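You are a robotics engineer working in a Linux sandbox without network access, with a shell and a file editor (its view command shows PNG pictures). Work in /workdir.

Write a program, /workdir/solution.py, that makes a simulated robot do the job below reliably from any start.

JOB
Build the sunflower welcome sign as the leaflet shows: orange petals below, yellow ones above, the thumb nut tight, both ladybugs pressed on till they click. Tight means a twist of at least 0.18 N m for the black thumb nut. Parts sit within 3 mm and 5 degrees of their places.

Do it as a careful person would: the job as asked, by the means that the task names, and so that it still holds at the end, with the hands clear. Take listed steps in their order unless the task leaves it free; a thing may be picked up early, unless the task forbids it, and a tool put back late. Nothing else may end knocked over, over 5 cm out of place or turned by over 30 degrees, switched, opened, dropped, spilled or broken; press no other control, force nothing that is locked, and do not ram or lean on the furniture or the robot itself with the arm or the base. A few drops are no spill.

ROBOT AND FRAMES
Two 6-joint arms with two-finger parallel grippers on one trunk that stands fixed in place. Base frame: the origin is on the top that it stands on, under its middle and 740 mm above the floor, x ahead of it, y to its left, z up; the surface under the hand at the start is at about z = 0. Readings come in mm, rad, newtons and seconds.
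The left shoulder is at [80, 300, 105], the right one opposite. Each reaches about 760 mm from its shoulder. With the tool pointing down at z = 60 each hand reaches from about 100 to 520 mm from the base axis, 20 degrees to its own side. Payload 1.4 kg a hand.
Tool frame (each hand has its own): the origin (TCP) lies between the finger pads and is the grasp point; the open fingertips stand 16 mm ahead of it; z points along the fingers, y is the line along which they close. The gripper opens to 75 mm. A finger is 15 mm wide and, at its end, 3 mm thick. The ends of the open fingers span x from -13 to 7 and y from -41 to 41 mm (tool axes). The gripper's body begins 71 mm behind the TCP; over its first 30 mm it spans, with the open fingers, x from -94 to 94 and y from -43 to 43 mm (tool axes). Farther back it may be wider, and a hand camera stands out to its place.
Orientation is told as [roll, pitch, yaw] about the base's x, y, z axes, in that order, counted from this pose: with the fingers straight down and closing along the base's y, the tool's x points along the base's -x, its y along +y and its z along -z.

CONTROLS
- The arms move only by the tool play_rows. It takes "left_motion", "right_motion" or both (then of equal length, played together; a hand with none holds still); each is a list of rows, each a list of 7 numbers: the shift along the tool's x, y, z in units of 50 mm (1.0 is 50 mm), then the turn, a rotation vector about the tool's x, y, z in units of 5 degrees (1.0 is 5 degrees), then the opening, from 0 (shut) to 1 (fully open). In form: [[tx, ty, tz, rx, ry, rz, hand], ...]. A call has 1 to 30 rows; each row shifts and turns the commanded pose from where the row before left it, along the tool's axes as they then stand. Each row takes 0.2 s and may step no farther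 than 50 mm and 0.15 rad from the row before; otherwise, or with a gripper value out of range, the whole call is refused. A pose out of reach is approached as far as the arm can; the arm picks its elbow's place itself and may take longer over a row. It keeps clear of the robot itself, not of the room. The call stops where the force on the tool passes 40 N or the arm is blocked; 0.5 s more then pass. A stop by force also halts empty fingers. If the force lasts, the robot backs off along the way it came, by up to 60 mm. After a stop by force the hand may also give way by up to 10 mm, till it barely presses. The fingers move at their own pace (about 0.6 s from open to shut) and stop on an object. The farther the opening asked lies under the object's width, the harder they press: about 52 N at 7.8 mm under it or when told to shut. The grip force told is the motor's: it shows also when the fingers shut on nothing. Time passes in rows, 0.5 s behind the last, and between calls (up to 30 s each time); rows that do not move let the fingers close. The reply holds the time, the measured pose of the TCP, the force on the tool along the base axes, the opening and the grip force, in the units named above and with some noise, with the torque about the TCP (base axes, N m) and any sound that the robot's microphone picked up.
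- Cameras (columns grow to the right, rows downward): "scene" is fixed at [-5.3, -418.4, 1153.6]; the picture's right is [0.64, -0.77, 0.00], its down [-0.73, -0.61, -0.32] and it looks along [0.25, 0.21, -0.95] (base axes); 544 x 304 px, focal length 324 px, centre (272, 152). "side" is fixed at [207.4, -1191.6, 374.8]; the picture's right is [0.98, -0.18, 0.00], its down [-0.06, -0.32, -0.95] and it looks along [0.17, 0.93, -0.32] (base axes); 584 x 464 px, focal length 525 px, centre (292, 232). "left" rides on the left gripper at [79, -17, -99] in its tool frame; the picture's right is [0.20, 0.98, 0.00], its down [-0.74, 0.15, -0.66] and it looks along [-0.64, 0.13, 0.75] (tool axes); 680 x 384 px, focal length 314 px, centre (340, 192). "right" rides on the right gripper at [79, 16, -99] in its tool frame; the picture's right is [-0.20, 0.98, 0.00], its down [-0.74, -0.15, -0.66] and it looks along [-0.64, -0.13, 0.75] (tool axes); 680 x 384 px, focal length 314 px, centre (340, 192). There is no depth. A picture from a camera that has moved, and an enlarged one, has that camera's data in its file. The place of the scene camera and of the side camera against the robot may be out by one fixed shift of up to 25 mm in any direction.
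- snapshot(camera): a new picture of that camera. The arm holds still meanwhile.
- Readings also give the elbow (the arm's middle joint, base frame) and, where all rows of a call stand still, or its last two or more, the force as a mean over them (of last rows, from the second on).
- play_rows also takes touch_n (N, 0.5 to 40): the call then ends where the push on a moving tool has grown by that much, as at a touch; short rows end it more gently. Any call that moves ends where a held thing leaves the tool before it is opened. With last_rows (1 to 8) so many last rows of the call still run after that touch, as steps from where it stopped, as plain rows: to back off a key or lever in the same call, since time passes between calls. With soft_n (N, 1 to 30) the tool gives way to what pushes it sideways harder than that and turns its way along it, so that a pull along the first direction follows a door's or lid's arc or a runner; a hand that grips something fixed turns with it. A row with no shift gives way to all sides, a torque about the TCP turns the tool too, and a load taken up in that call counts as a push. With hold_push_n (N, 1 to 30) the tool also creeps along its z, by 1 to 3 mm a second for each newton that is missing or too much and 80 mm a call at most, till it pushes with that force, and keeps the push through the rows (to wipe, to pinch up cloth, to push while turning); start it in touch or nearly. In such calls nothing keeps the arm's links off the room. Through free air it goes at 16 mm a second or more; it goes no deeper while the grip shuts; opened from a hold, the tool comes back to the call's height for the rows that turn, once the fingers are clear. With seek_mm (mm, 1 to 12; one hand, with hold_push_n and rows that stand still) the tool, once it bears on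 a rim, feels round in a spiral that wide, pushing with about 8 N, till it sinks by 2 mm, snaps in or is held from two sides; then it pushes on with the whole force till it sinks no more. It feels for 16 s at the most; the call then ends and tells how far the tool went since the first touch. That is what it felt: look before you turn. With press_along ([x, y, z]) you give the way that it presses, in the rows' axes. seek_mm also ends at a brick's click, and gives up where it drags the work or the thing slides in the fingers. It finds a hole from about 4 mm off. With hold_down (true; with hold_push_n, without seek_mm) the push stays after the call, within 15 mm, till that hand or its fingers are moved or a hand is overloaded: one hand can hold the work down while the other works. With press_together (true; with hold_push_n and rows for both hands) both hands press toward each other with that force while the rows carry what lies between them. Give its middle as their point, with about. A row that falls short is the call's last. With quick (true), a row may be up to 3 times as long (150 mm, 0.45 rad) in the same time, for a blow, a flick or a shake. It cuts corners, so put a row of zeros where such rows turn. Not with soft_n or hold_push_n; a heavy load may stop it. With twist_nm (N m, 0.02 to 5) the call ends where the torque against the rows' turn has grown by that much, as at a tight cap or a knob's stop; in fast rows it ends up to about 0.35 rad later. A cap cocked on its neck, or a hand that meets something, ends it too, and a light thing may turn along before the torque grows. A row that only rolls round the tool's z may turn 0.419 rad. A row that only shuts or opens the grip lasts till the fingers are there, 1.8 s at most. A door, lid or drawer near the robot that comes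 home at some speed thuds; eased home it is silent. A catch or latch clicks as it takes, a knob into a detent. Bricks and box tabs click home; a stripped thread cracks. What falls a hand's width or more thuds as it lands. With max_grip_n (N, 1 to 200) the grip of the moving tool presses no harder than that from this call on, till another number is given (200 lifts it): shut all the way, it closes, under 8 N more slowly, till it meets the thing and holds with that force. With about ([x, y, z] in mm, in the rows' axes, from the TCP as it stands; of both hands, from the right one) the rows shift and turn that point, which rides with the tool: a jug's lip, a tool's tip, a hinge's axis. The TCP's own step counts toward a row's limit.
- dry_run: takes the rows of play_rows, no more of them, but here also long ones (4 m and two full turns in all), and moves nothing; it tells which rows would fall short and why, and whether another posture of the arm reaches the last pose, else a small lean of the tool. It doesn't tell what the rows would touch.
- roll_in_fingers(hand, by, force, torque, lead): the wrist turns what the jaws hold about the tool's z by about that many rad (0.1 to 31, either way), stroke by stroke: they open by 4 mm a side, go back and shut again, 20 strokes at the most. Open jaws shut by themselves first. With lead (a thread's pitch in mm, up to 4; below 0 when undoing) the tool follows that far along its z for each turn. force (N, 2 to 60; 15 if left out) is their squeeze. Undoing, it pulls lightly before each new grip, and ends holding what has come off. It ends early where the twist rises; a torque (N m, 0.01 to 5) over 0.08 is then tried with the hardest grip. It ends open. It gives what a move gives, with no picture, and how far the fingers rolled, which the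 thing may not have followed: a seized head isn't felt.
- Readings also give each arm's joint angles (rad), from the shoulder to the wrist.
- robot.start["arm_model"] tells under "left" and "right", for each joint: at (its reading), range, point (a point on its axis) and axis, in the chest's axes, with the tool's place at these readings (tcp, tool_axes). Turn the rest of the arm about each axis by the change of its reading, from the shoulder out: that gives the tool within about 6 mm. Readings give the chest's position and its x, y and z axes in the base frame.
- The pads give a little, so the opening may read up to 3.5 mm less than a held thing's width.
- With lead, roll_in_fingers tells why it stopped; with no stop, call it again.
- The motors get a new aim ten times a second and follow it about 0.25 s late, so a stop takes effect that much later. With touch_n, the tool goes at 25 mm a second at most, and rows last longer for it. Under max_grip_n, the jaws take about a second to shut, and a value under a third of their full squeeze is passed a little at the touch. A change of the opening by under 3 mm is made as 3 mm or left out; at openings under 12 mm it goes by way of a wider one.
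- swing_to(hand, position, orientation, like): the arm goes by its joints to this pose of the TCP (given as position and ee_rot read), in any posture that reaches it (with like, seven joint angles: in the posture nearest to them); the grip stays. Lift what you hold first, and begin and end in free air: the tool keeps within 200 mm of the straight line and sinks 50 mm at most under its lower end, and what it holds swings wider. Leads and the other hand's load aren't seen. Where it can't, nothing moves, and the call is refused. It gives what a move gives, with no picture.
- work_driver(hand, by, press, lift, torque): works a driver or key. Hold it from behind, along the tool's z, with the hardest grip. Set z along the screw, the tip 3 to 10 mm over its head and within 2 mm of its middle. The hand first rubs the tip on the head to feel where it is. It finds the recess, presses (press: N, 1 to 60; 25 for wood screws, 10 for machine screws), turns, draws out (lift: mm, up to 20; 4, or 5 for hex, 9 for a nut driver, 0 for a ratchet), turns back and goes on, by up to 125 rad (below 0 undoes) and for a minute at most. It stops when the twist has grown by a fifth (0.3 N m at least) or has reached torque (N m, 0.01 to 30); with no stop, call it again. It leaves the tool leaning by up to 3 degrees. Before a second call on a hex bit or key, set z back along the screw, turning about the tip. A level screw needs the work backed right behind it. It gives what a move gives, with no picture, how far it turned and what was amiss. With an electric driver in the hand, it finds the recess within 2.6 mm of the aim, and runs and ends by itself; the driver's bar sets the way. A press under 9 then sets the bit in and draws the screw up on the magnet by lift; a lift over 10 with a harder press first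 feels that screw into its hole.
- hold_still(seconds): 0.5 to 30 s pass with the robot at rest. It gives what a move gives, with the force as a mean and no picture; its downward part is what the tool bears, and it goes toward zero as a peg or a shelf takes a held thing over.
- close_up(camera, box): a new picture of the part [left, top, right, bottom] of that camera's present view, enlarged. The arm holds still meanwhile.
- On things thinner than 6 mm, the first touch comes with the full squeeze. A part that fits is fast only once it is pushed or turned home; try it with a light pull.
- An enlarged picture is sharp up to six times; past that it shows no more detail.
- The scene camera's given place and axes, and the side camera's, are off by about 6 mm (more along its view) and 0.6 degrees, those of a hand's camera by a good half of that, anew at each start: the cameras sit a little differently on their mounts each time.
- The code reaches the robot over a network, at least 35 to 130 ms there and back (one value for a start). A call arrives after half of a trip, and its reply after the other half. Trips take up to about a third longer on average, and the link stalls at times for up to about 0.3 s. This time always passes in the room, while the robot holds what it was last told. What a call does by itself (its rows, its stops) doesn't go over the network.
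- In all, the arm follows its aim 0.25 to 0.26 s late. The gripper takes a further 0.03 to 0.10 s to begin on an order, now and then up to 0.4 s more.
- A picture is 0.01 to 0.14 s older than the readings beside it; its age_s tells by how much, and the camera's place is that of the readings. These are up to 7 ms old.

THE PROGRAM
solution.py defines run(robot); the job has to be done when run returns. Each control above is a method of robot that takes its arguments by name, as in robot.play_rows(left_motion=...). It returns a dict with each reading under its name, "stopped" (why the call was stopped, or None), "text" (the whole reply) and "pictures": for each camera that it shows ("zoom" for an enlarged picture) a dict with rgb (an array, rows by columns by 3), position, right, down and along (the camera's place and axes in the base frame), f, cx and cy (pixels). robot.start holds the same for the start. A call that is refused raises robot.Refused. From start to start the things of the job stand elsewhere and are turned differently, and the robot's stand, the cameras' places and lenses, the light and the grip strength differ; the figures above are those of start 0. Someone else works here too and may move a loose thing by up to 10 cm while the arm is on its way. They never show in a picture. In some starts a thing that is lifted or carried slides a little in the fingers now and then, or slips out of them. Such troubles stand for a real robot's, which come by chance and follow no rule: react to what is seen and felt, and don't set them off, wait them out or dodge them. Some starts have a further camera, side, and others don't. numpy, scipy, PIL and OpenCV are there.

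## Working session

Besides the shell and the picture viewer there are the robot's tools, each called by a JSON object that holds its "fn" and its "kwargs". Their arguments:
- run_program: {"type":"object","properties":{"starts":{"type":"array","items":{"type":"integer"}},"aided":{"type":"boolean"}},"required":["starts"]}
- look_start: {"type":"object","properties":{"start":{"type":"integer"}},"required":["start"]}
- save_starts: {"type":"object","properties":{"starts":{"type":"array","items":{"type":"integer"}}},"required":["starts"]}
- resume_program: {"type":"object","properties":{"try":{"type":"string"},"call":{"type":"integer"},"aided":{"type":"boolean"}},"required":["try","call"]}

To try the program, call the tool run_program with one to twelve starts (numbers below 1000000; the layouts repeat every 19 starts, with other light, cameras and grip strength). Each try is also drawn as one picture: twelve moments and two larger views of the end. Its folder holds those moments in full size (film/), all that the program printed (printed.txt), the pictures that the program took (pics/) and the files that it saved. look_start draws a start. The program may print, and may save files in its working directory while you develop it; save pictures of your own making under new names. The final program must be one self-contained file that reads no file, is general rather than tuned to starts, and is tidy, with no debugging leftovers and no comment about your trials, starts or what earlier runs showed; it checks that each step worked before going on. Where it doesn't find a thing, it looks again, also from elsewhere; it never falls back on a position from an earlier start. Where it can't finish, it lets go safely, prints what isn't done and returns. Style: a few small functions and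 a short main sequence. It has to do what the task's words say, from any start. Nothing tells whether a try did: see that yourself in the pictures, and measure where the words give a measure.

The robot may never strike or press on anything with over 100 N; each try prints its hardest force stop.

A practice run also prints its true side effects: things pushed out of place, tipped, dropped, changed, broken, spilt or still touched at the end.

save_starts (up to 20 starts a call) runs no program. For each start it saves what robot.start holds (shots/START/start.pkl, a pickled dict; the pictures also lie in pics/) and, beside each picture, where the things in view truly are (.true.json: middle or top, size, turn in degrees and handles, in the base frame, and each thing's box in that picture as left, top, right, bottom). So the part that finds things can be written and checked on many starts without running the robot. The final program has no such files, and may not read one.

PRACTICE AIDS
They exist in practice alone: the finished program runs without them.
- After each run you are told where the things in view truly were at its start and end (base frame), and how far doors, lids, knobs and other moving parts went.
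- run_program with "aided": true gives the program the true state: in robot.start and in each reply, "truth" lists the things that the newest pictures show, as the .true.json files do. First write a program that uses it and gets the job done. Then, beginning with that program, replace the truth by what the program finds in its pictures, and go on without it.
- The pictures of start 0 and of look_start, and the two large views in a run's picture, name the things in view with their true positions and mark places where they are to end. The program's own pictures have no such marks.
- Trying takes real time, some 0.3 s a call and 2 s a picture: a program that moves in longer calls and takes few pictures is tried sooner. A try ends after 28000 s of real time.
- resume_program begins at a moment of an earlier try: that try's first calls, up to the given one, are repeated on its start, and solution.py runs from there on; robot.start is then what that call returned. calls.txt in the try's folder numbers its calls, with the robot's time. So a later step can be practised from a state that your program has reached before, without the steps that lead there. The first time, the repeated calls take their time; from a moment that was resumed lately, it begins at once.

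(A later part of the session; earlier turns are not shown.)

View /workdir/tmp/m.png

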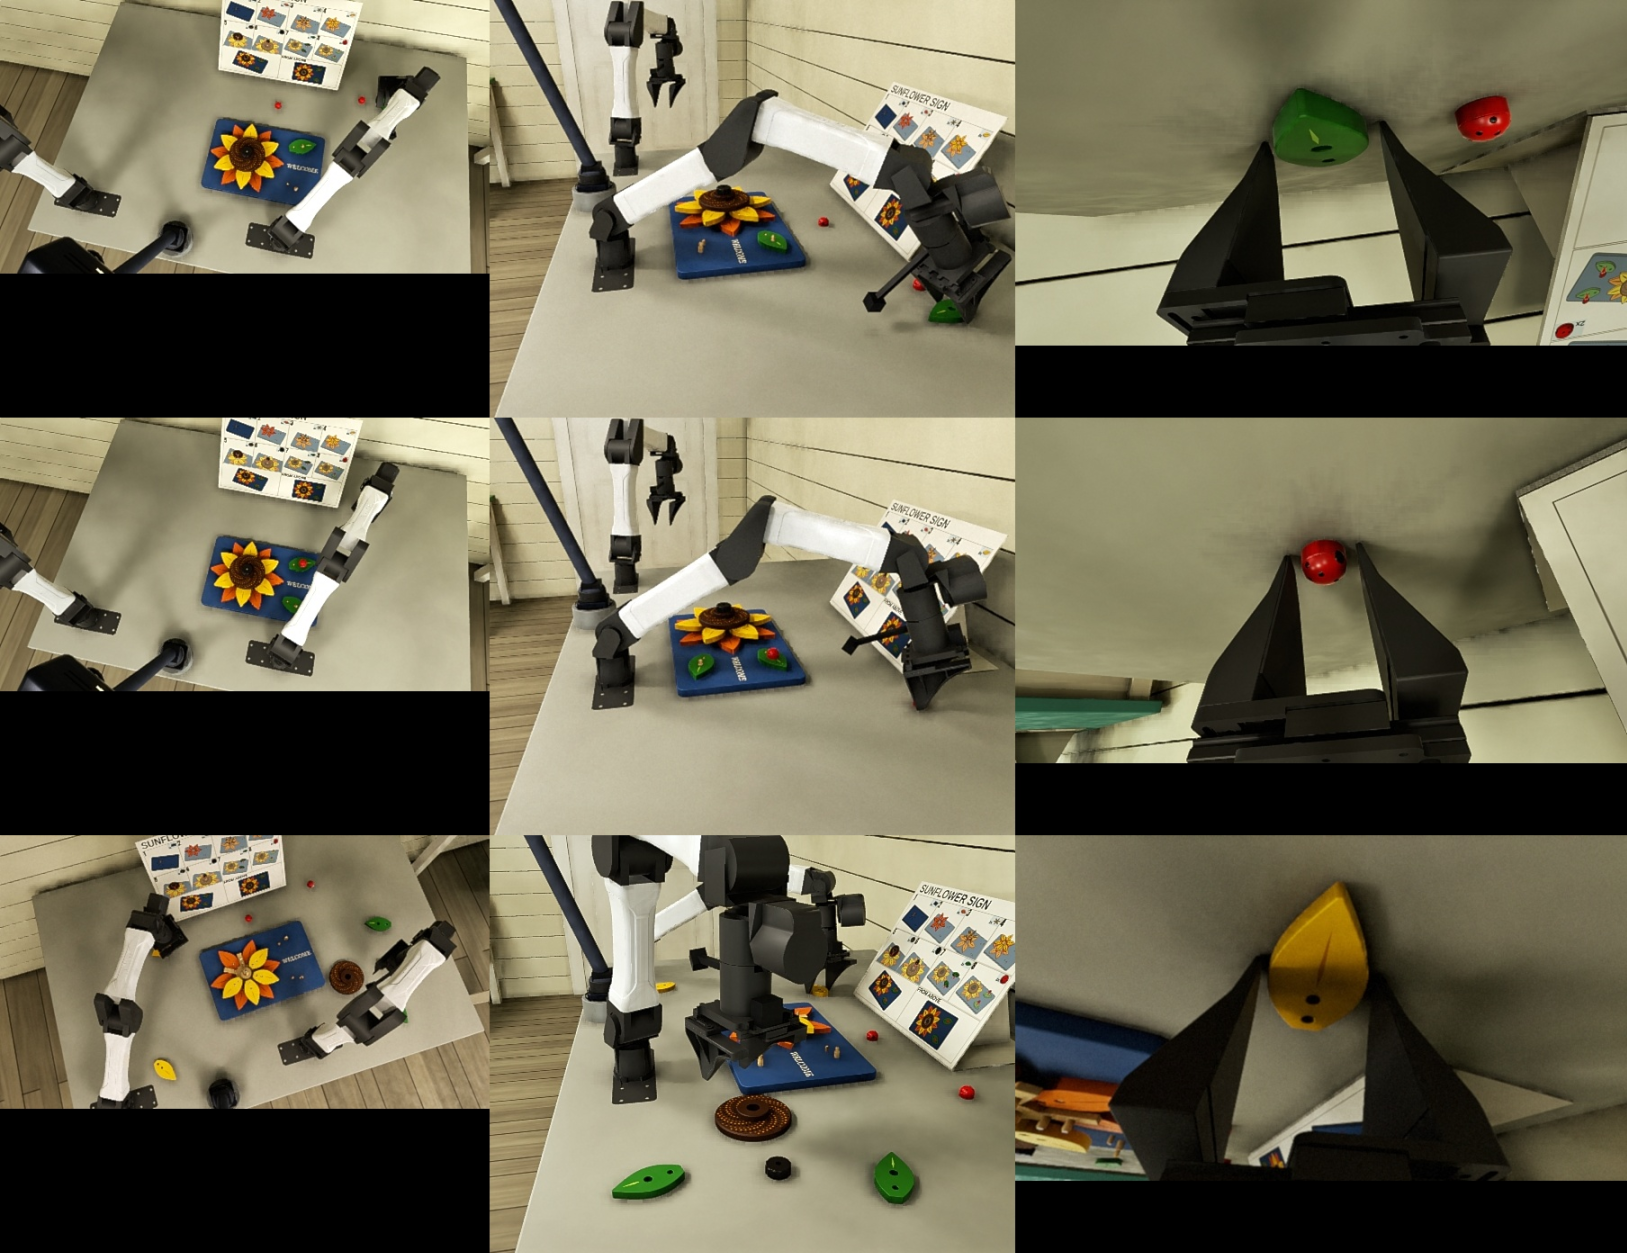

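```bash
cd /workdir; f() { grep -v -e checkpoint -e '^    sits' runs/030_start$1/log.txt | uniq | sed -E 's/ +/ /g' | grep -B$3 -A$4 -e "$2" | cut -c1-${5:-150}; echo -----; }; f 2 'did not get the orange' 5 1; f 13 'did not get the leaf' 4 1;  f 5 'did not get the nut' 2 2; f 3 'does not get right above' 7 2; f 4 'fell short' 6 1 330
```

```text
 fit44 [-0.1 0.1 -0.8 -0.2 -0.1 -0. ] [ 0.1 0. -0. -0. -0. -0. ] bo0.92/870 or0.84/382 or0.95/391 st0.75/525
DONE orange petal 5 438.3
orange petal right cost 5.8 [ 602. 16. 0. 0. -102.] r 626 grip [ -4. 2. 7. 44. 142.] open 74 t 438.3
 fit45 [ 1.3 0. 1.2 0.1 0.2 -0.1] [-0. -0. 0. 0. 0. 0.] or0.99/336 ye0.98/213
 UNSETTLED [-0.87 -1.42 -3.72]
Trying again: the fingers did not get the orange petal
 fit46 [ 0.2 0.3 0.6 -0.1 0.2 -0.1] [-0. -0.1 0. 0. 0. 0. ] or0.89/138 ye0.94/130 ye0.95/205 ye0.87/280
 fit47 [ 0.1 -0.2 0.3 -0.2 0.2 0.1] [ 0. 0. 0. 0. 0. -0.] or0.89/202 ye0.98/233
 fit48 [-0.2 -0.1 -0.5 0. 0.1 -0. ] [-0. 0. 0. 0. 0. 0.] ye0.99/143 ye0.84/195 ye0.91/271 ye1.00/162
 HUNT49 orange petal [ 602. 13. 0. 0. -102.] -> [ 604. 14. -0. 1. -103.] 0.01 557 507.9
orange petal left cost 6.4 [ 655. 40. 0. 0. -162.] r 649 grip [ 3. 2. 6. 45. 142.] open 74 t 507.9
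 fit50 [ 0.9 -0. 0.7 0. 0.1 -0. ] [ 0. 0. 0. 0. 0. -0.] or0.97/295
Trying again: the fingers did not get the orange petal
 fit51 [-0.1 -0.4 -0. 0.1 0. -0. ] [-0.3 -0.1 -0. -0. -0. 0.1] bo0.91/72 or0.96/130
-----
 fit130 [-0.1 -0.6 -0.6 0. 0.1 -0.1] [ 0.1 -0.2 -0. -0. 0. -0.1] bo0.92/532 or0.32/46 or0.94/102 st0.00/2 ye0.90/144 ye0.22/16 ye0.93/53 se0.74/103 le
DONE leaf 1 1945.0
leaf right cost 8.0 [ 457. -753. 0. 0. 39.] r 601 grip [ 3. -2. 7. 43. -36.] open 74 t 1945.0
 fit131 [ 2.4 0.4 2.9 -0.2 0.2 0.2] [ 0. 0. 0. 0. 0. -0.] le0.99/306 la0.63/161
Trying again: the fingers did not get the leaf
 fit132 [ 0.2 0. 0.5 -0. 0.1 0. ] [ 0. -0. 0. 0. 0. 0.] le0.93/188 la0.46/97 th0.26/131
--
 fit134 [ 0.1 -0.1 0.1 0. 0. 0. ] [ 0. -0. 0. 0. 0. -0.] le0.95/169 th0.42/62
 HUNT135 leaf [ 463. -743. 0. 0. 38.] -> [ 508. -752. 0. 3. 161.] 0.68 275 1993.6
leaf right cost 6.1 [ 508. -752. 0. 3. 161.] r 636 grip [ 6. 0. 6. 45. 177.] open 57.5 t 1993.6
 fit136 [-0.2 0.3 0.3 -0. 0. -0. ] [-0.1 0. 0. 0. 0. 0. ] le0.73/261
Trying again: the fingers did not get the leaf
 fit137 [ 0.1 -0.1 0.1 0. 0. 0. ] [ 0. -0. 0. 0. 0. -0.] le0.87/99 th0.51/56 le0.14/147
-----
 stroke False 31 {'twist_nm': 0.12} J6 -1.66 1.56 T [-0.01, -0.05, 0.06] nut [ 0.1 -0. 70.1] 0.51 [ 297. -323. -0. 0. -87.] 1689.7
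 fit114 [ 0. -0.1 -0.4 0. 0. -0. ] [-0. -0. -0. -0. 0. -0.] bo0.75/601 or0.97/71 or0.96/97 or0.95/49 or1.00/106 or0.96/160 ye1.00/77 ye0.89/42 ye1.00/
Trying again: the fingers did not get the nut
 fit115 [ 0. -0.2 -0.3 -0.1 0. -0. ] [ 0. -0.1 -0. 0. 0. -0. ] bo0.76/602 or1.00/71 or0.95/91 or0.95/51 or0.97/109 or0.98/151 ye1.00/72 ye0.92/52 ye1.
 stroke False 31 {'twist_nm': 0.12} J6 -1.66 1.57 T [-0.01, -0.21, 0.08] nut [ 0. 0.1 69.6] 0.49 [ 297. -323. -0. 0. -87.] 1744.9
-----
 width 43.9 grip [-4. -0. 2. 0. 0.]
 fit29 [-0.5 0.1 0. -0. -0. -0.1] [ 0.1 -0.1 -0. 0. -0. -0. ] bo0.63/187 or0.94/452 or0.96/469 ye0.98/313
 seat [ 272. -102. 16. 0. -150.] grip [-3. 0. 1. 0. 0.] 0.94 t 271.6
 fit30 [-0.8 0.6 1.2 -0. -0.1 -0. ] [-0. 0.2 0. -0. 0. -0. ] bo0.96/742 or1.00/361 or0.80/491 or0.91/453
 fit31 [-0.9 0.1 0.6 0. 0. 0. ] [-0. 0.3 0. -0. -0. 0. ] bo0.98/716 or1.00/388 or0.86/467 or0.87/456
 fit32 [-0. 0.1 0.5 0. 0. -0. ] [-0. 0. 0. -0. -0. -0.] bo0.99/730 or1.00/407 or0.87/456 or0.87/456
 fit33 [ 0. 0.1 0.1 -0. 0. -0. ] [-0. -0. 0. -0. -0. -0.] bo0.97/734 or0.99/391 or0.93/454 or0.89/453
Trying again: the orange petal does not get right above its place
 fit34 [ 0.1 -0.1 0.2 0.1 -0. 0. ] [ 0.1 -0. 0. 0. -0. 0. ] bo0.97/871 or0.98/291 or0.95/385 or0.89/453
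 ferry [ 120. -80. 0. 0. -140.] grip [-3. 0. 1. 0. 0.] 0.89 t 305.7
-----
 down True [ 0.4 1.3 0.4 0.3 0. -0.1] [0.2, 0.3, 1.1]
 fit62 [-0.8 -0.5 0.1 -0. 0.2 -0.1] [ 0.3 0.1 -0. -0. 0. -0.1] bo0.86/646 or0.92/153 or0.98/130 or0.87/237 or0.88/33 st0.93/426 ye0.91/322
DONE yellow petal 1 715.6
yellow petal right cost 2.7 [ 78. 160. 0. 0. -33.] r 460 grip [-6. 0. 3. 16. 0.] open 56 t 715.6
 fit63 [-0.1 0. 0.3 0. -0. -0. ] [-0. 0. 0. 0. 0. 0.] ye0.87/361
 STOP 752.3 None tool [ 72. 159. 15. 16. -31.] q [1.35 0.63 1.44 0.97 1.3 1.9 ] F [-1.1, -1.5, -1.8] out of reach, approached as far as the arm can: row 5 (row 5: the arm would meet the robot's body; short by 14.0 mm and 0.035 rad) | right joints allow a turn about the tool's z of: [0.0, 0.0] | chest pos
Trying again: the arm fell short
 fit64 [0. 0. 0. 0. 0. 0.] [0. 0. 0. 0. 0. 0.] ye0.80/399
-----
```

```bash
cd /workdir; f() { grep -v -e checkpoint -e '^   fit' runs/030_start$1/log.txt | uniq | sed -E 's/ +/ /g' | grep -B$3 -A$4 -e "$2" | cut -c1-${5:-150}; echo -----; }; f 9 'orange petal may not sit' 18 4 120; f 0 'leaf does not go down' 18 8 110; f 0 'Trying.*left the tool' 3 4;  f 9 'Trying.*left the tool' 3 4; grep -h UNSET runs/030*/log.txt | tr '\n' ' ' | sed 's/UNSETTLED//g; s/  */ /g'
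```

```text
orange petal right cost 1.5 [367. 5. -0. 0. -1.] r 432 grip [-4. 0. 3. 11. 0.] open 56 t 164.0
 width 43.8 grip [-4. -0. 4. 12. -0.]
 seat [ 332. -238. 16. 0. -87.] grip [-5. -0. 4. 12. 0.] 0.96 t 198.2
 lined [-0.4 -0. 13.8 -0.2 0. 0.1] 0.96 [ 1. 5. 2. 1. -0. -2.]
 sink [-0.1 -0.5 9.4 -0. 0.2 0.1] [0.9, 0.1, 2.5] 227.1
 sink [ 0.2 -0.8 8.9 0.3 0.2 -0.1] [0.3, 0.4, 1.4] 235.0
 sink [-0.2 0.2 9. 0.3 0. -0. ] [-0.5, 0.0, 3.7] 243.0
 sink [-0.5 -0.3 -0.2 0.1 0.2 0.1] [0.8, -0.6, 0.2] 253.7
 down True [ 0.4 0.8 -0.2 0.1 0.2 -0.7] [0.8, -0.6, 0.2]
 sits 1.3 [ 0.2 -0.4 0.4 0.7 -0.2 -0.5] 0.92 325
DONE orange petal 2 259.0
orange petal right cost 2.2 [492. -63. 0. 0. -89.] r 493 grip [-6. 0. 3. 9. 0.] open 56 t 259.0
 width 43.8 grip [-5. -0. 3. 9. 0.]
 seat [ 265. -136. 16. 0. 153.] grip [-4. -0. 2. 8. -0.] 0.85 t 291.9
 lined [ 0.7 0.7 13. 0.3 -0.1 -0.1] 0.84 [ 0. 1. 7. -2. -1. 1.]
 sink [-0.4 0.1 0.3 0. 0.4 0.2] [0.4, 0.8, 1.7] 329.4
 down True [-0.4 0.1 0.3 0. 0.4 0.2] [0.4, 0.8, 1.7]
 sits 6.5 [ 1. 0.5 -0.1 5.9 2.2 0.6] 0.97 411
Trying again: the orange petal may not sit right
 HUNT39 orange petal [ 265. -136. 16. 6. 154.] -> [ 266. -136. 16. 0. 153.] 0.95 694 360.2
 sits 1.0 [ 0.2 -0.6 0.5 -0. 0.3 0.1] 0.95 411
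DONE orange petal 3 360.2
orange petal right cost 3.0 [366. 94. 0. 0. 1.] r 498 grip [-3. 0. 4. 23. 0.] open 56 t 360.2
-----
 ferry [ 104. -500. 0. 0. -5.] grip [-8. -0. 7. 30. -1.] 0.66 t 2280.1
leaf right cost 1.0 [ 104. -500. 0. 0. -5.] r 204 grip [-5. 0. 2. 0. 0.] open 57.5 t 2307.5
 width 45.9 grip [-5. 0. 3. 0. 0.]
 seat [ 414. -193. 16. 0. 19.] grip [-4. -0. 3. 1. 0.] 0.98 t 2335.2
 lined [-0.1 0.1 22. 0.4 0. 0.1] 0.98 [-2. 3. 6. -4. -1. -4.]
 sink [ 0.5 0.5 16.9 0.1 -0.3 0. ] [-1.4, -0.9, -0.1] 2360.4
 sink [ 1.4 0. 11. 0. -0.6 0.1] [1.6, 1.0, 3.6] 2371.9
 sink [ 0.7 -0.5 11.3 -0.1 -0.1 0.1] [0.6, 0.2, 1.6] 2380.2
 sink [ 0.2 0.2 11.2 -0. -0.2 0.1] [1.2, 0.8, 2.7] 2388.1
 sink [ 2.2 0.6 10.9 -0.1 -0.5 0.2] [1.2, -0.4, 1.3] 2396.0
 sink [-0.9 0.3 11.1 0. -0.2 0.1] [-0.6, -0.4, 1.5] 2404.0
 sink [ 1.1 -0. 11. -0. -0.4 0. ] [0.1, -0.9, 3.3] 2412.0
 sink [ 0.6 0. 11.1 0. -0.5 0.1] [0.8, -0.6, 2.4] 2419.9
 sink [-1. -0.1 11.1 0. -0.1 0.1] [0.8, -1.1, 2.7] 2428.2
 sink [ 2. 0.5 11.2 0. -0.3 0.2] [2.3, -0.2, 2.2] 2436.7
 sink [ 0.2 -0.2 11.4 0. -0.1 0. ] [-0.2, 0.1, 0.8] 2444.6
 sink [ 0.2 -0.9 11. -0.2 -0.6 0. ] [-1.7, -0.4, 1.1] 2452.5
 down False [ 1. 1.7 11. -0.2 -0.6 -0.1] [-1.7, -0.4, 1.1]
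Trying again: the leaf does not go down
 seat [ 414. -193. 16. 0. 19.] grip [-4. -0. 2. 2. 0.] 0.97 t 2455.2
 lined [-0.4 0.7 22.5 0.4 -0. 0.1] 0.96 [ 0. 5. 4. 0. -1. -1.]
 sink [ 2.7 -1. 19.1 0.1 -0.8 0.1] [0.2, 0.9, 1.5] 2472.3
 sink [ 1.7 -0.2 17.9 -0.1 -0.5 0.1] [0.9, 0.0, 0.8] 2480.2
 sink [ 1.3 0.6 11.2 -0. -0.1 0.1] [0.9, 0.5, 1.7] 2491.7
 sink [ 0.1 0.2 11. -0.1 -0.1 0. ] [-0.7, -0.6, 1.3] 2499.7
 sink [ 1.2 0. 1.6 -0.1 -0.3 0.1] [1.1, -0.1, 0.5] 2510.8
 down True [-0.4 -0.3 1.6 -0.1 -0.3 0.5] [1.1, -0.1, 0.5]
-----
 width 43.9 grip [-5. -0. 2. 0. 0.]
 seat [ 283. -203. 16. 0. 62.] grip [-5. 0. 2. 0. 0.] 0.97 t 173.1
 STOP 179.6 stopped in row 17 (right hand): the held thing left the tool; the commanded pose is now the measured one tool [ 281. -204. 50. 1. 62.] q [
Trying again: stopped in row 17 (right hand): the held thing left the tool; the commanded pose is now the measured one
 HUNT25 orange petal [ 283. -199. 49. 1. 61.] -> [ 269. -207. 22. 16. 32.] 0.91 691 205.3
 sits 44.6 [ -9.6 11.5 5.7 -14.7 7.2 -28.9] 0.91 439
orange petal right cost 1.6 [ 269. -207. 22. 16. 32.] r 228 grip [-5. 0. 2. 0. 0.] open 56 t 205.3
 width 43.9 grip [-5. 0. 3. 0. 0.]
-----
 width 43.8 grip [-4. -0. 2. 0. 0.]
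 ferry [151. 5. 0. 0. -69.] grip [-5. 0. 3. 0. -0.] 0.92 t 1048.5
 STOP 1066.5 stopped in row 12 (left hand): the held thing left the tool; the commanded pose is now the measured one tool [148. 10. 17. 1. -68.] q [1.
Trying again: stopped in row 12 (left hand): the held thing left the tool; the commanded pose is now the measured one
 HUNT90 yellow petal [150. 5. 13. 0. -68.] -> [147. 11. 0. 1. -69.] 0.8 501 1092.9
 sits 318.6 [-143.7 -240.5 -33.3 -0.4 0. 47.4] 0.8 384
yellow petal right cost 0.9 [147. 11. 0. 1. -69.] r 322 grip [ -4. 0. 2. 0. 180.] open 56 t 1092.9
 width 43.8 grip [ -5. -0. 3. 0. -180.]
-----
 [1.87 0.32 2.96] [ 1.74 -1.87 5.85] [-0.15 0.5 -2.53] [ 0.64 -0.57 3.71] [-3.19 2.8 -6.17] [-0.87 -1.42 -3.72] [-1.95 1.31 -2.16] [-0.24 -0.91 3.83] [ 1.84 -2.25 3.98] [ 0.29 -1.3 3.93] [ 0.57 -1.52 6.12] [ 0.33 -0.97 -3.61] [3.13 0.62 2.54] [2.05 0.07 6.09] [-1.61 -0.77 -2.13] [ 0.9 -1.5 3.08] 
```

```bash
cd /workdir; ls; wc -l src/*.py; cat mk.sh; cat src/a_shapes.py
```

```text
an1.py
an2.py
base0.py
base1.py
base2.py
bundle.py
dev.py
ds.py
ed.py
fake.py
fitboard.py
fitfinger.py
fitparts.py
fitparts2.py
kin.py
ld.py
lg.sh
m1.py
m2.py
m3.py
m4.py
mk.sh
mont.py
p1.py
p2.py
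pic.py
pics
rp.py
runs
shots
show.py
sits.py
sm.sh
solution.py
src
st.py
start0
t1.py
t10.py
t11.py
t12.py
t13.py
t14.py
t15.py
t16.py
t17.py
t18.py
t19.py
t2.py
t20.py
t21.py
t22.py
t23.py
t24.py
t25.py
t26.py
t27.py
t28.py
t29.py
t3.py
t30.py
t31.py
t32.py
t33.py
t34.py
t35.py
t36.py
t37.py
t38.py
t39.py
t4.py
t5.py
t6.py
t7.py
t8.py
t9.py
tmp
zoom.py
   241 src/a_shapes.py
   353 src/b_vision.py
   276 src/c_arm.py
   258 src/d_bench.py
   125 src/dbg.py
    16 src/e_full.py
   200 src/e_job.py
    19 src/e_test.py
    41 src/e_x1.py
    22 src/e_x2.py
    99 src/e_x3.py
     9 src/e_x4.py
    59 src/e_x5.py
   280 src/f_do.py
    30 src/g_run.py
     1 src/keys.py
  2029 total
#!/bin/bash
cd /workdir
for f in a_shapes b_vision c_arm d_bench e_job f_do g_run; do cat src/$f.py; echo; echo; done > solution.py
cat "$@" >> solution.py
python -c "import ast;ast.parse(open('solution.py').read())"
"""Builds the sunflower welcome sign.

Lengths are in mm, angles in rad; a pose is a 4x4 matrix, in the base frame unless said otherwise.
The things are found by colour and then measured by laying their outlines on the edges in a hand
camera's picture. A held part and its place are measured in the same picture, so the errors of the
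arm's readings drop out.
"""
from collections import namedtuple
from contextlib import suppress
from functools import partial

import cv2
import numpy as np
from numpy import pi
from numpy.linalg import inv, norm
from scipy.linalg import block_diag
from scipy.ndimage import gaussian_filter, gaussian_filter1d, map_coordinates
from scipy.spatial import ConvexHull
from scipy.spatial.transform import Rotation


class Setback(Exception):
    """A step went wrong and has to be tried afresh."""


# ---------------------------------------------------------------- poses (single or stacked)

def pose(x=0, y=0, z=0, rx=0, ry=0, rz=0):
    """The pose with this origin and this rotation vector."""
    v = np.stack(np.broadcast_arrays(x, y, z, rx, ry, rz), -1).astype(float)
    T = np.zeros(v.shape[:-1] + (4, 4))
    turns = Rotation.from_rotvec(v[..., 3:].reshape(-1, 3))
    T[..., :3, :3] = turns.as_matrix().reshape(T[..., :3, :3].shape)
    T[..., :3, 3], T[..., 3, 3] = v[..., :3], 1
    return T


def frame(origin, axes):
    """The pose with this origin and these x, y and z axes."""
    return pose(*origin, *Rotation.from_matrix(np.transpose(axes)).as_rotvec())


def twist(T):
    """The origin and the rotation vector of a pose."""
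    turns = Rotation.from_matrix(T[..., :3, :3].reshape(-1, 3, 3)).as_rotvec()
    return np.concatenate([T[..., :3, 3], turns.reshape(T[..., :3, 3].shape)], -1)


def carry(T, points):
    """Points given in the frame T, in the frame that T is given in."""
    return points @ T[..., :3, :3].swapaxes(-1, -2) + T[..., None, :3, 3]


def apart(A, B):
    """The distance and the angle between two poses."""
    step = twist(inv(A) @ B)
    return norm(step[..., :3], axis=-1), norm(step[..., 3:], axis=-1)


def grid(*axes):
    """All combinations of the values, one flat array for each list of values."""
    return [values.ravel() for values in np.meshgrid(*axes, indexing='ij')]


# ---------------------------------------------------------------- shapes

class Solid:
    """A convex piece of a thing. Its edges are kept as samples of four vectors each:
    the point, the step to the next sample and the normals of the two faces."""

    def __init__(self, colour, corners):
        self.colour, self.corners = colour, np.array(corners, float)
        hull = ConvexHull(self.corners)
        self.planes = np.unique(hull.equations.round(4), axis=0)
        self.centre = self.corners.mean(0)
        self.radius = norm(self.corners - self.centre, axis=1).max()
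        face, side = grid(np.arange(hull.nsimplex), range(3))
        faces = hull.equations[[face, hull.neighbors[face, side]], :3]
        a, b = (self.corners[hull.simplices[face, (side + k) % 3]] for k in (1, 2))
        length = norm(b - a, axis=1)
        crease = (face < hull.neighbors[face, side]) & (norm(faces[0] - faces[1], axis=1) > 1e-3)
        count = np.ceil(length / 2).astype(int) * crease * bool(colour)
        edge = np.repeat(np.arange(len(face)), count)
        along = (np.arange(len(edge)) - (count.cumsum() - count)[edge] + 0.5) / count[edge]
        step = (b - a)[edge] / count[edge, None]
        self.edges = np.stack([a[edge] + (b - a)[edge] * along[:, None], step, *faces[:, edge]], 1)


def box(colour, x, y, z, at=pose()):
    return Solid(colour, carry(at, np.column_stack(grid(x, y, z))))


def lathe(colour, profile, sides=12, at=pose()):
    """A turned piece; the profile lists (radius, height)."""
    angles = np.arange(sides) * 2 * pi / sides
    corners = [(r * np.cos(a), r * np.sin(a), z) for r, z in profile for a in angles]
    return Solid(colour, carry(at, np.array(corners)))


def blade(colour, length, width):
    """A petal or a leaf, its tip towards +x."""
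    stations = np.array([0, .06, .12, .2, .3, .4, .5, .6, .7, .8, .9, 1]) - 0.5
    shares = np.array([.324, .497, .641, .799, .936, 1, .989, .904, .753, .551, .311, .053])
    return Solid(colour, [(s * (length - 2 * bevel), sign * (w - bevel), z)
                          for bevel, z in ((0.9, 0), (0, 0.9), (0, 10.7), (0.3, 11))
                          for s, w in zip(stations, shares * width / 2) for sign in (1, -1)])


def peg(at):
    return lathe('wood', [(3, 0), (3, 8.2), (2.3, 9.5)], at=at)


def fingers(width):
    """Both fingers in the tool's frame; a section is (z, far x, inner y, outer y)."""
    sections = [(15.6, -4, -0.2, 2.8), (-10.7, -28.2, 0.7, 7.4), (-35, -50.6, 2.4, 17.6)]
    return [Solid('black', [(x, sign * (width / 2 + y), z) for z, far, inner, outer in pair
                            for x, y in ((7, inner), (7, outer), (far, inner), (far, inner + 2))])
            for sign in (1, -1) for pair in (sections[:2], sections[1:])]


def gripper_body(width):
    """What lies behind the fingers, in the tool's frame."""
    roots = [box(None, (-98, 8), (sign * width / 2, sign * (width / 2 + 33)), (-70, -33))
             for sign in (1, -1)]
    return roots + [box(None, (-94, 12), (-45, 45), (-85, -60))]


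SIXTHS = pose(rz=np.arange(6) * pi / 3)
FLOWER = pose(x=-56)
POST = FLOWER @ pose(rz=pi / 6)
TALL_PEGS = [pose(109.86, sign * 69.73, rz=sign * pi / 10) for sign in (1, -1)]

# turns: the headings in which a kind looks different. grip: its width between the fingers, and
# x and z of the fingertips on it. entry: how far it goes down over its pegs.
Kind = namedtuple('Kind', 'name colour solids turns grip entry', defaults=(None, None, None))
ALL_ROUND = np.arange(72) * pi / 36

BOARD = Kind('board', 'blue', [
    Solid('blue', [(sx * (166 + r * np.cos(a)), sy * (103.5 + r * np.sin(a)), z)
                   for r, z in ((12.8, 0), (14, 1.2), (14, 14.8), (12.8, 16))
                   for a in np.linspace(0, pi / 2, 7) for sx in (1, -1) for sy in (1, -1)]),
    lathe('wood', [(9.3, 16), (9.3, 64.5), (8.5, 66)], 6, POST),
    lathe(None, [(3, 66), (3, 78)], at=POST),
    *[peg(FLOWER @ sixth @ pose(r, 0, 16)) for sixth in SIXTHS for r in (34, 51)],
    *[piece for at in TALL_PEGS for piece in (
        peg(at @ pose(-28, 0, 16)), lathe('wood', [(4.55, 16), (4.55, 27)], at=at),
        lathe('wood', [(3.1, 27), (3.1, 34), (2.1, 35.6)], at=at))]], ALL_ROUND[:36])
ORANGE = Kind('orange petal', 'orange', [blade('orange', 91.55, 44.9)], ALL_ROUND, (45, -5, 2), 9.5)
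YELLOW = Kind('yellow petal', 'yellow', [blade('yellow', 81.95, 45.1)], ALL_ROUND, (45, -4.5, 2), 9.5)
LEAF = Kind('leaf', 'green', [blade('green', 87.7, 46.7)], ALL_ROUND, (46.5, -5, 2), 19.6)
STAR = Kind('star plate', 'wood', [
    lathe('wood', [(30.6, 0), (30.6, 6)], 32), lathe(None, [(17.6, 6), (17.6, 17)], 24),
    *[box('wood', (20, 69.8), (-6.8, 6.8), (0, 6), sixth) for sixth in SIXTHS],
    *[peg(sixth @ pose(r, 0, 6)) for sixth in SIXTHS for r in (34, 51)]],
    ALL_ROUND[:12], (35, 0, 8), 51)
DISC = Kind('seed disc', 'brown', [
    lathe('brown', [(55.5, 0), (56, 0.5), (56, 9.5), (54.5, 11)], 48),
    lathe(None, [(24, 11), (24, 22)], 24)], [0], (48, 0, 13), 34)
NUT = Kind('thumb nut', 'jet', [
    lathe('jet', [(14.6, 0), (16, 1.4), (16, 12.6), (14.6, 14)], 24)], [0], (32, 0, 3), 5.5)
BUG = Kind('ladybug', 'red', [lathe('red', [(10.8, 0)] + [(11.55, 0.8)] + [
    (11.55 * np.cos(a), 9.2 + 8.9 * np.sin(a)) for a in np.linspace(0, 1.45, 6)], 24)],
    [0], (23, 0, 2), 8.1)
BLADES, SMALL = (ORANGE, YELLOW, LEAF), (NUT, BUG)
PARTS = (DISC, STAR, ORANGE, YELLOW, LEAF, BUG, NUT)
# The leaflet's frame lies under the middle of its lower edge, x pointing to its back.
SHEET = pose(ry=0.58)
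LEAFLET = Kind('leaflet', None, [
    Solid(None, [(x, y, z) for x, z in ((0, 0), (170, 260), (200, 0)) for y in (-215, 215)]),
    box(None, (190, 300), (-900, 900), (0, 600))], None)
TRUNK = Kind('trunk', None, [
    lathe(None, [(56, 0), (53, 135)]), lathe(None, [(35, 100), (35, 500)], at=pose(ry=-0.3)),
    *[piece for y in (300, -300) for piece in (
        box(None, (22, 98), (y - 102, y + 102), (0, 6)), lathe(None, [(50, 0), (50, 110)], at=pose(60, y)))]],
    None)
PARKED_ARM = Kind('parked arm', None, [lathe(None, [(68, 0), (68, 140), (50, 330)])], None)
CLUTTER = Kind('whatever may lie on the table', None, [box(None, (-100, 900), (-1000, 700), (0, 22))], None)


class Thing:
    def __init__(self, kind, T):
        self.kind, self.T = kind, T
        self.support = 0    # the share of its outline that was found in the last picture
        self.edges = 0      # the length of that outline in pixels
        self.riders = []    # the parts that sit on it
        self.goal = T       # where it was last to be put
        self.tries = 0      # how often that was tried in the present grip
        self.clicked = False


def symmetries(kind):
    """The turns that leave the look of a kind unchanged."""
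    return pose(rz=ALL_ROUND[::len(kind.turns)])


def footprint(kind):
    """Points all over the underside of a part."""
    corners = np.vstack([solid.corners for solid in kind.solids]) * [1, 1, 0]
    points = np.vstack([corners * share for share in (1, 0.75, 0.5, 0.25, 0)])
    return points[np.unique(points // 9, axis=0, return_index=True)[1]]


def nearby(things, distance, colour=None):
    """The faces of each solid of the things, with the rays or points that come close to it.
    distance(centre) tells how far each ray or point lies from that centre."""
    for thing in things:
        for solid in thing.kind.solids:
            if colour in (None, solid.colour):
                close = np.flatnonzero(distance(carry(thing.T, solid.centre[None])[0]) < solid.radius)
                if len(close):
                    yield solid.planes @ inv(thing.T), close


def hidden(points, eye, things, colour=None):
    """Whether each point is hidden from the eye by the things, or by their pieces of one colour."""
    rays = (eye - points) / norm(eye - points, axis=1)[:, None]
    result = np.zeros(len(points), bool)

    def distance(centre):
        return np.sqrt(np.abs((eye - centre) @ (eye - centre) - (rays @ (eye - centre)) ** 2))

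    for planes, close in nearby(things, distance, colour):
        height = points[close] @ planes[:, :3].T + planes[:, 3] + 0.25
        climb = (eye - points[close]) @ planes[:, :3].T + 1e-9
        enter = np.where(climb < 0, -height / climb, 0).max(1)
        result[close] |= enter < np.where(climb > 0, -height / climb, 1).min(1)
    return result


def clearance(points, things, enough):
    """How far each point lies from the things, as far as that is under enough."""
    flat, enough = points.reshape(-1, 3), np.broadcast_to(enough, points.shape[:-1]).ravel()
    result, square = enough.astype(float), (flat ** 2).sum(1)

    def distance(centre):
        return np.sqrt(np.abs(square - flat @ (2 * centre) + centre @ centre)) - enough

    for planes, close in nearby(things, distance):
        gap = (flat[close] @ planes[:, :3].T + planes[:, 3]).max(1)
        result[close] = np.minimum(result[close], gap)
    return result.reshape(points.shape[:-1])
```

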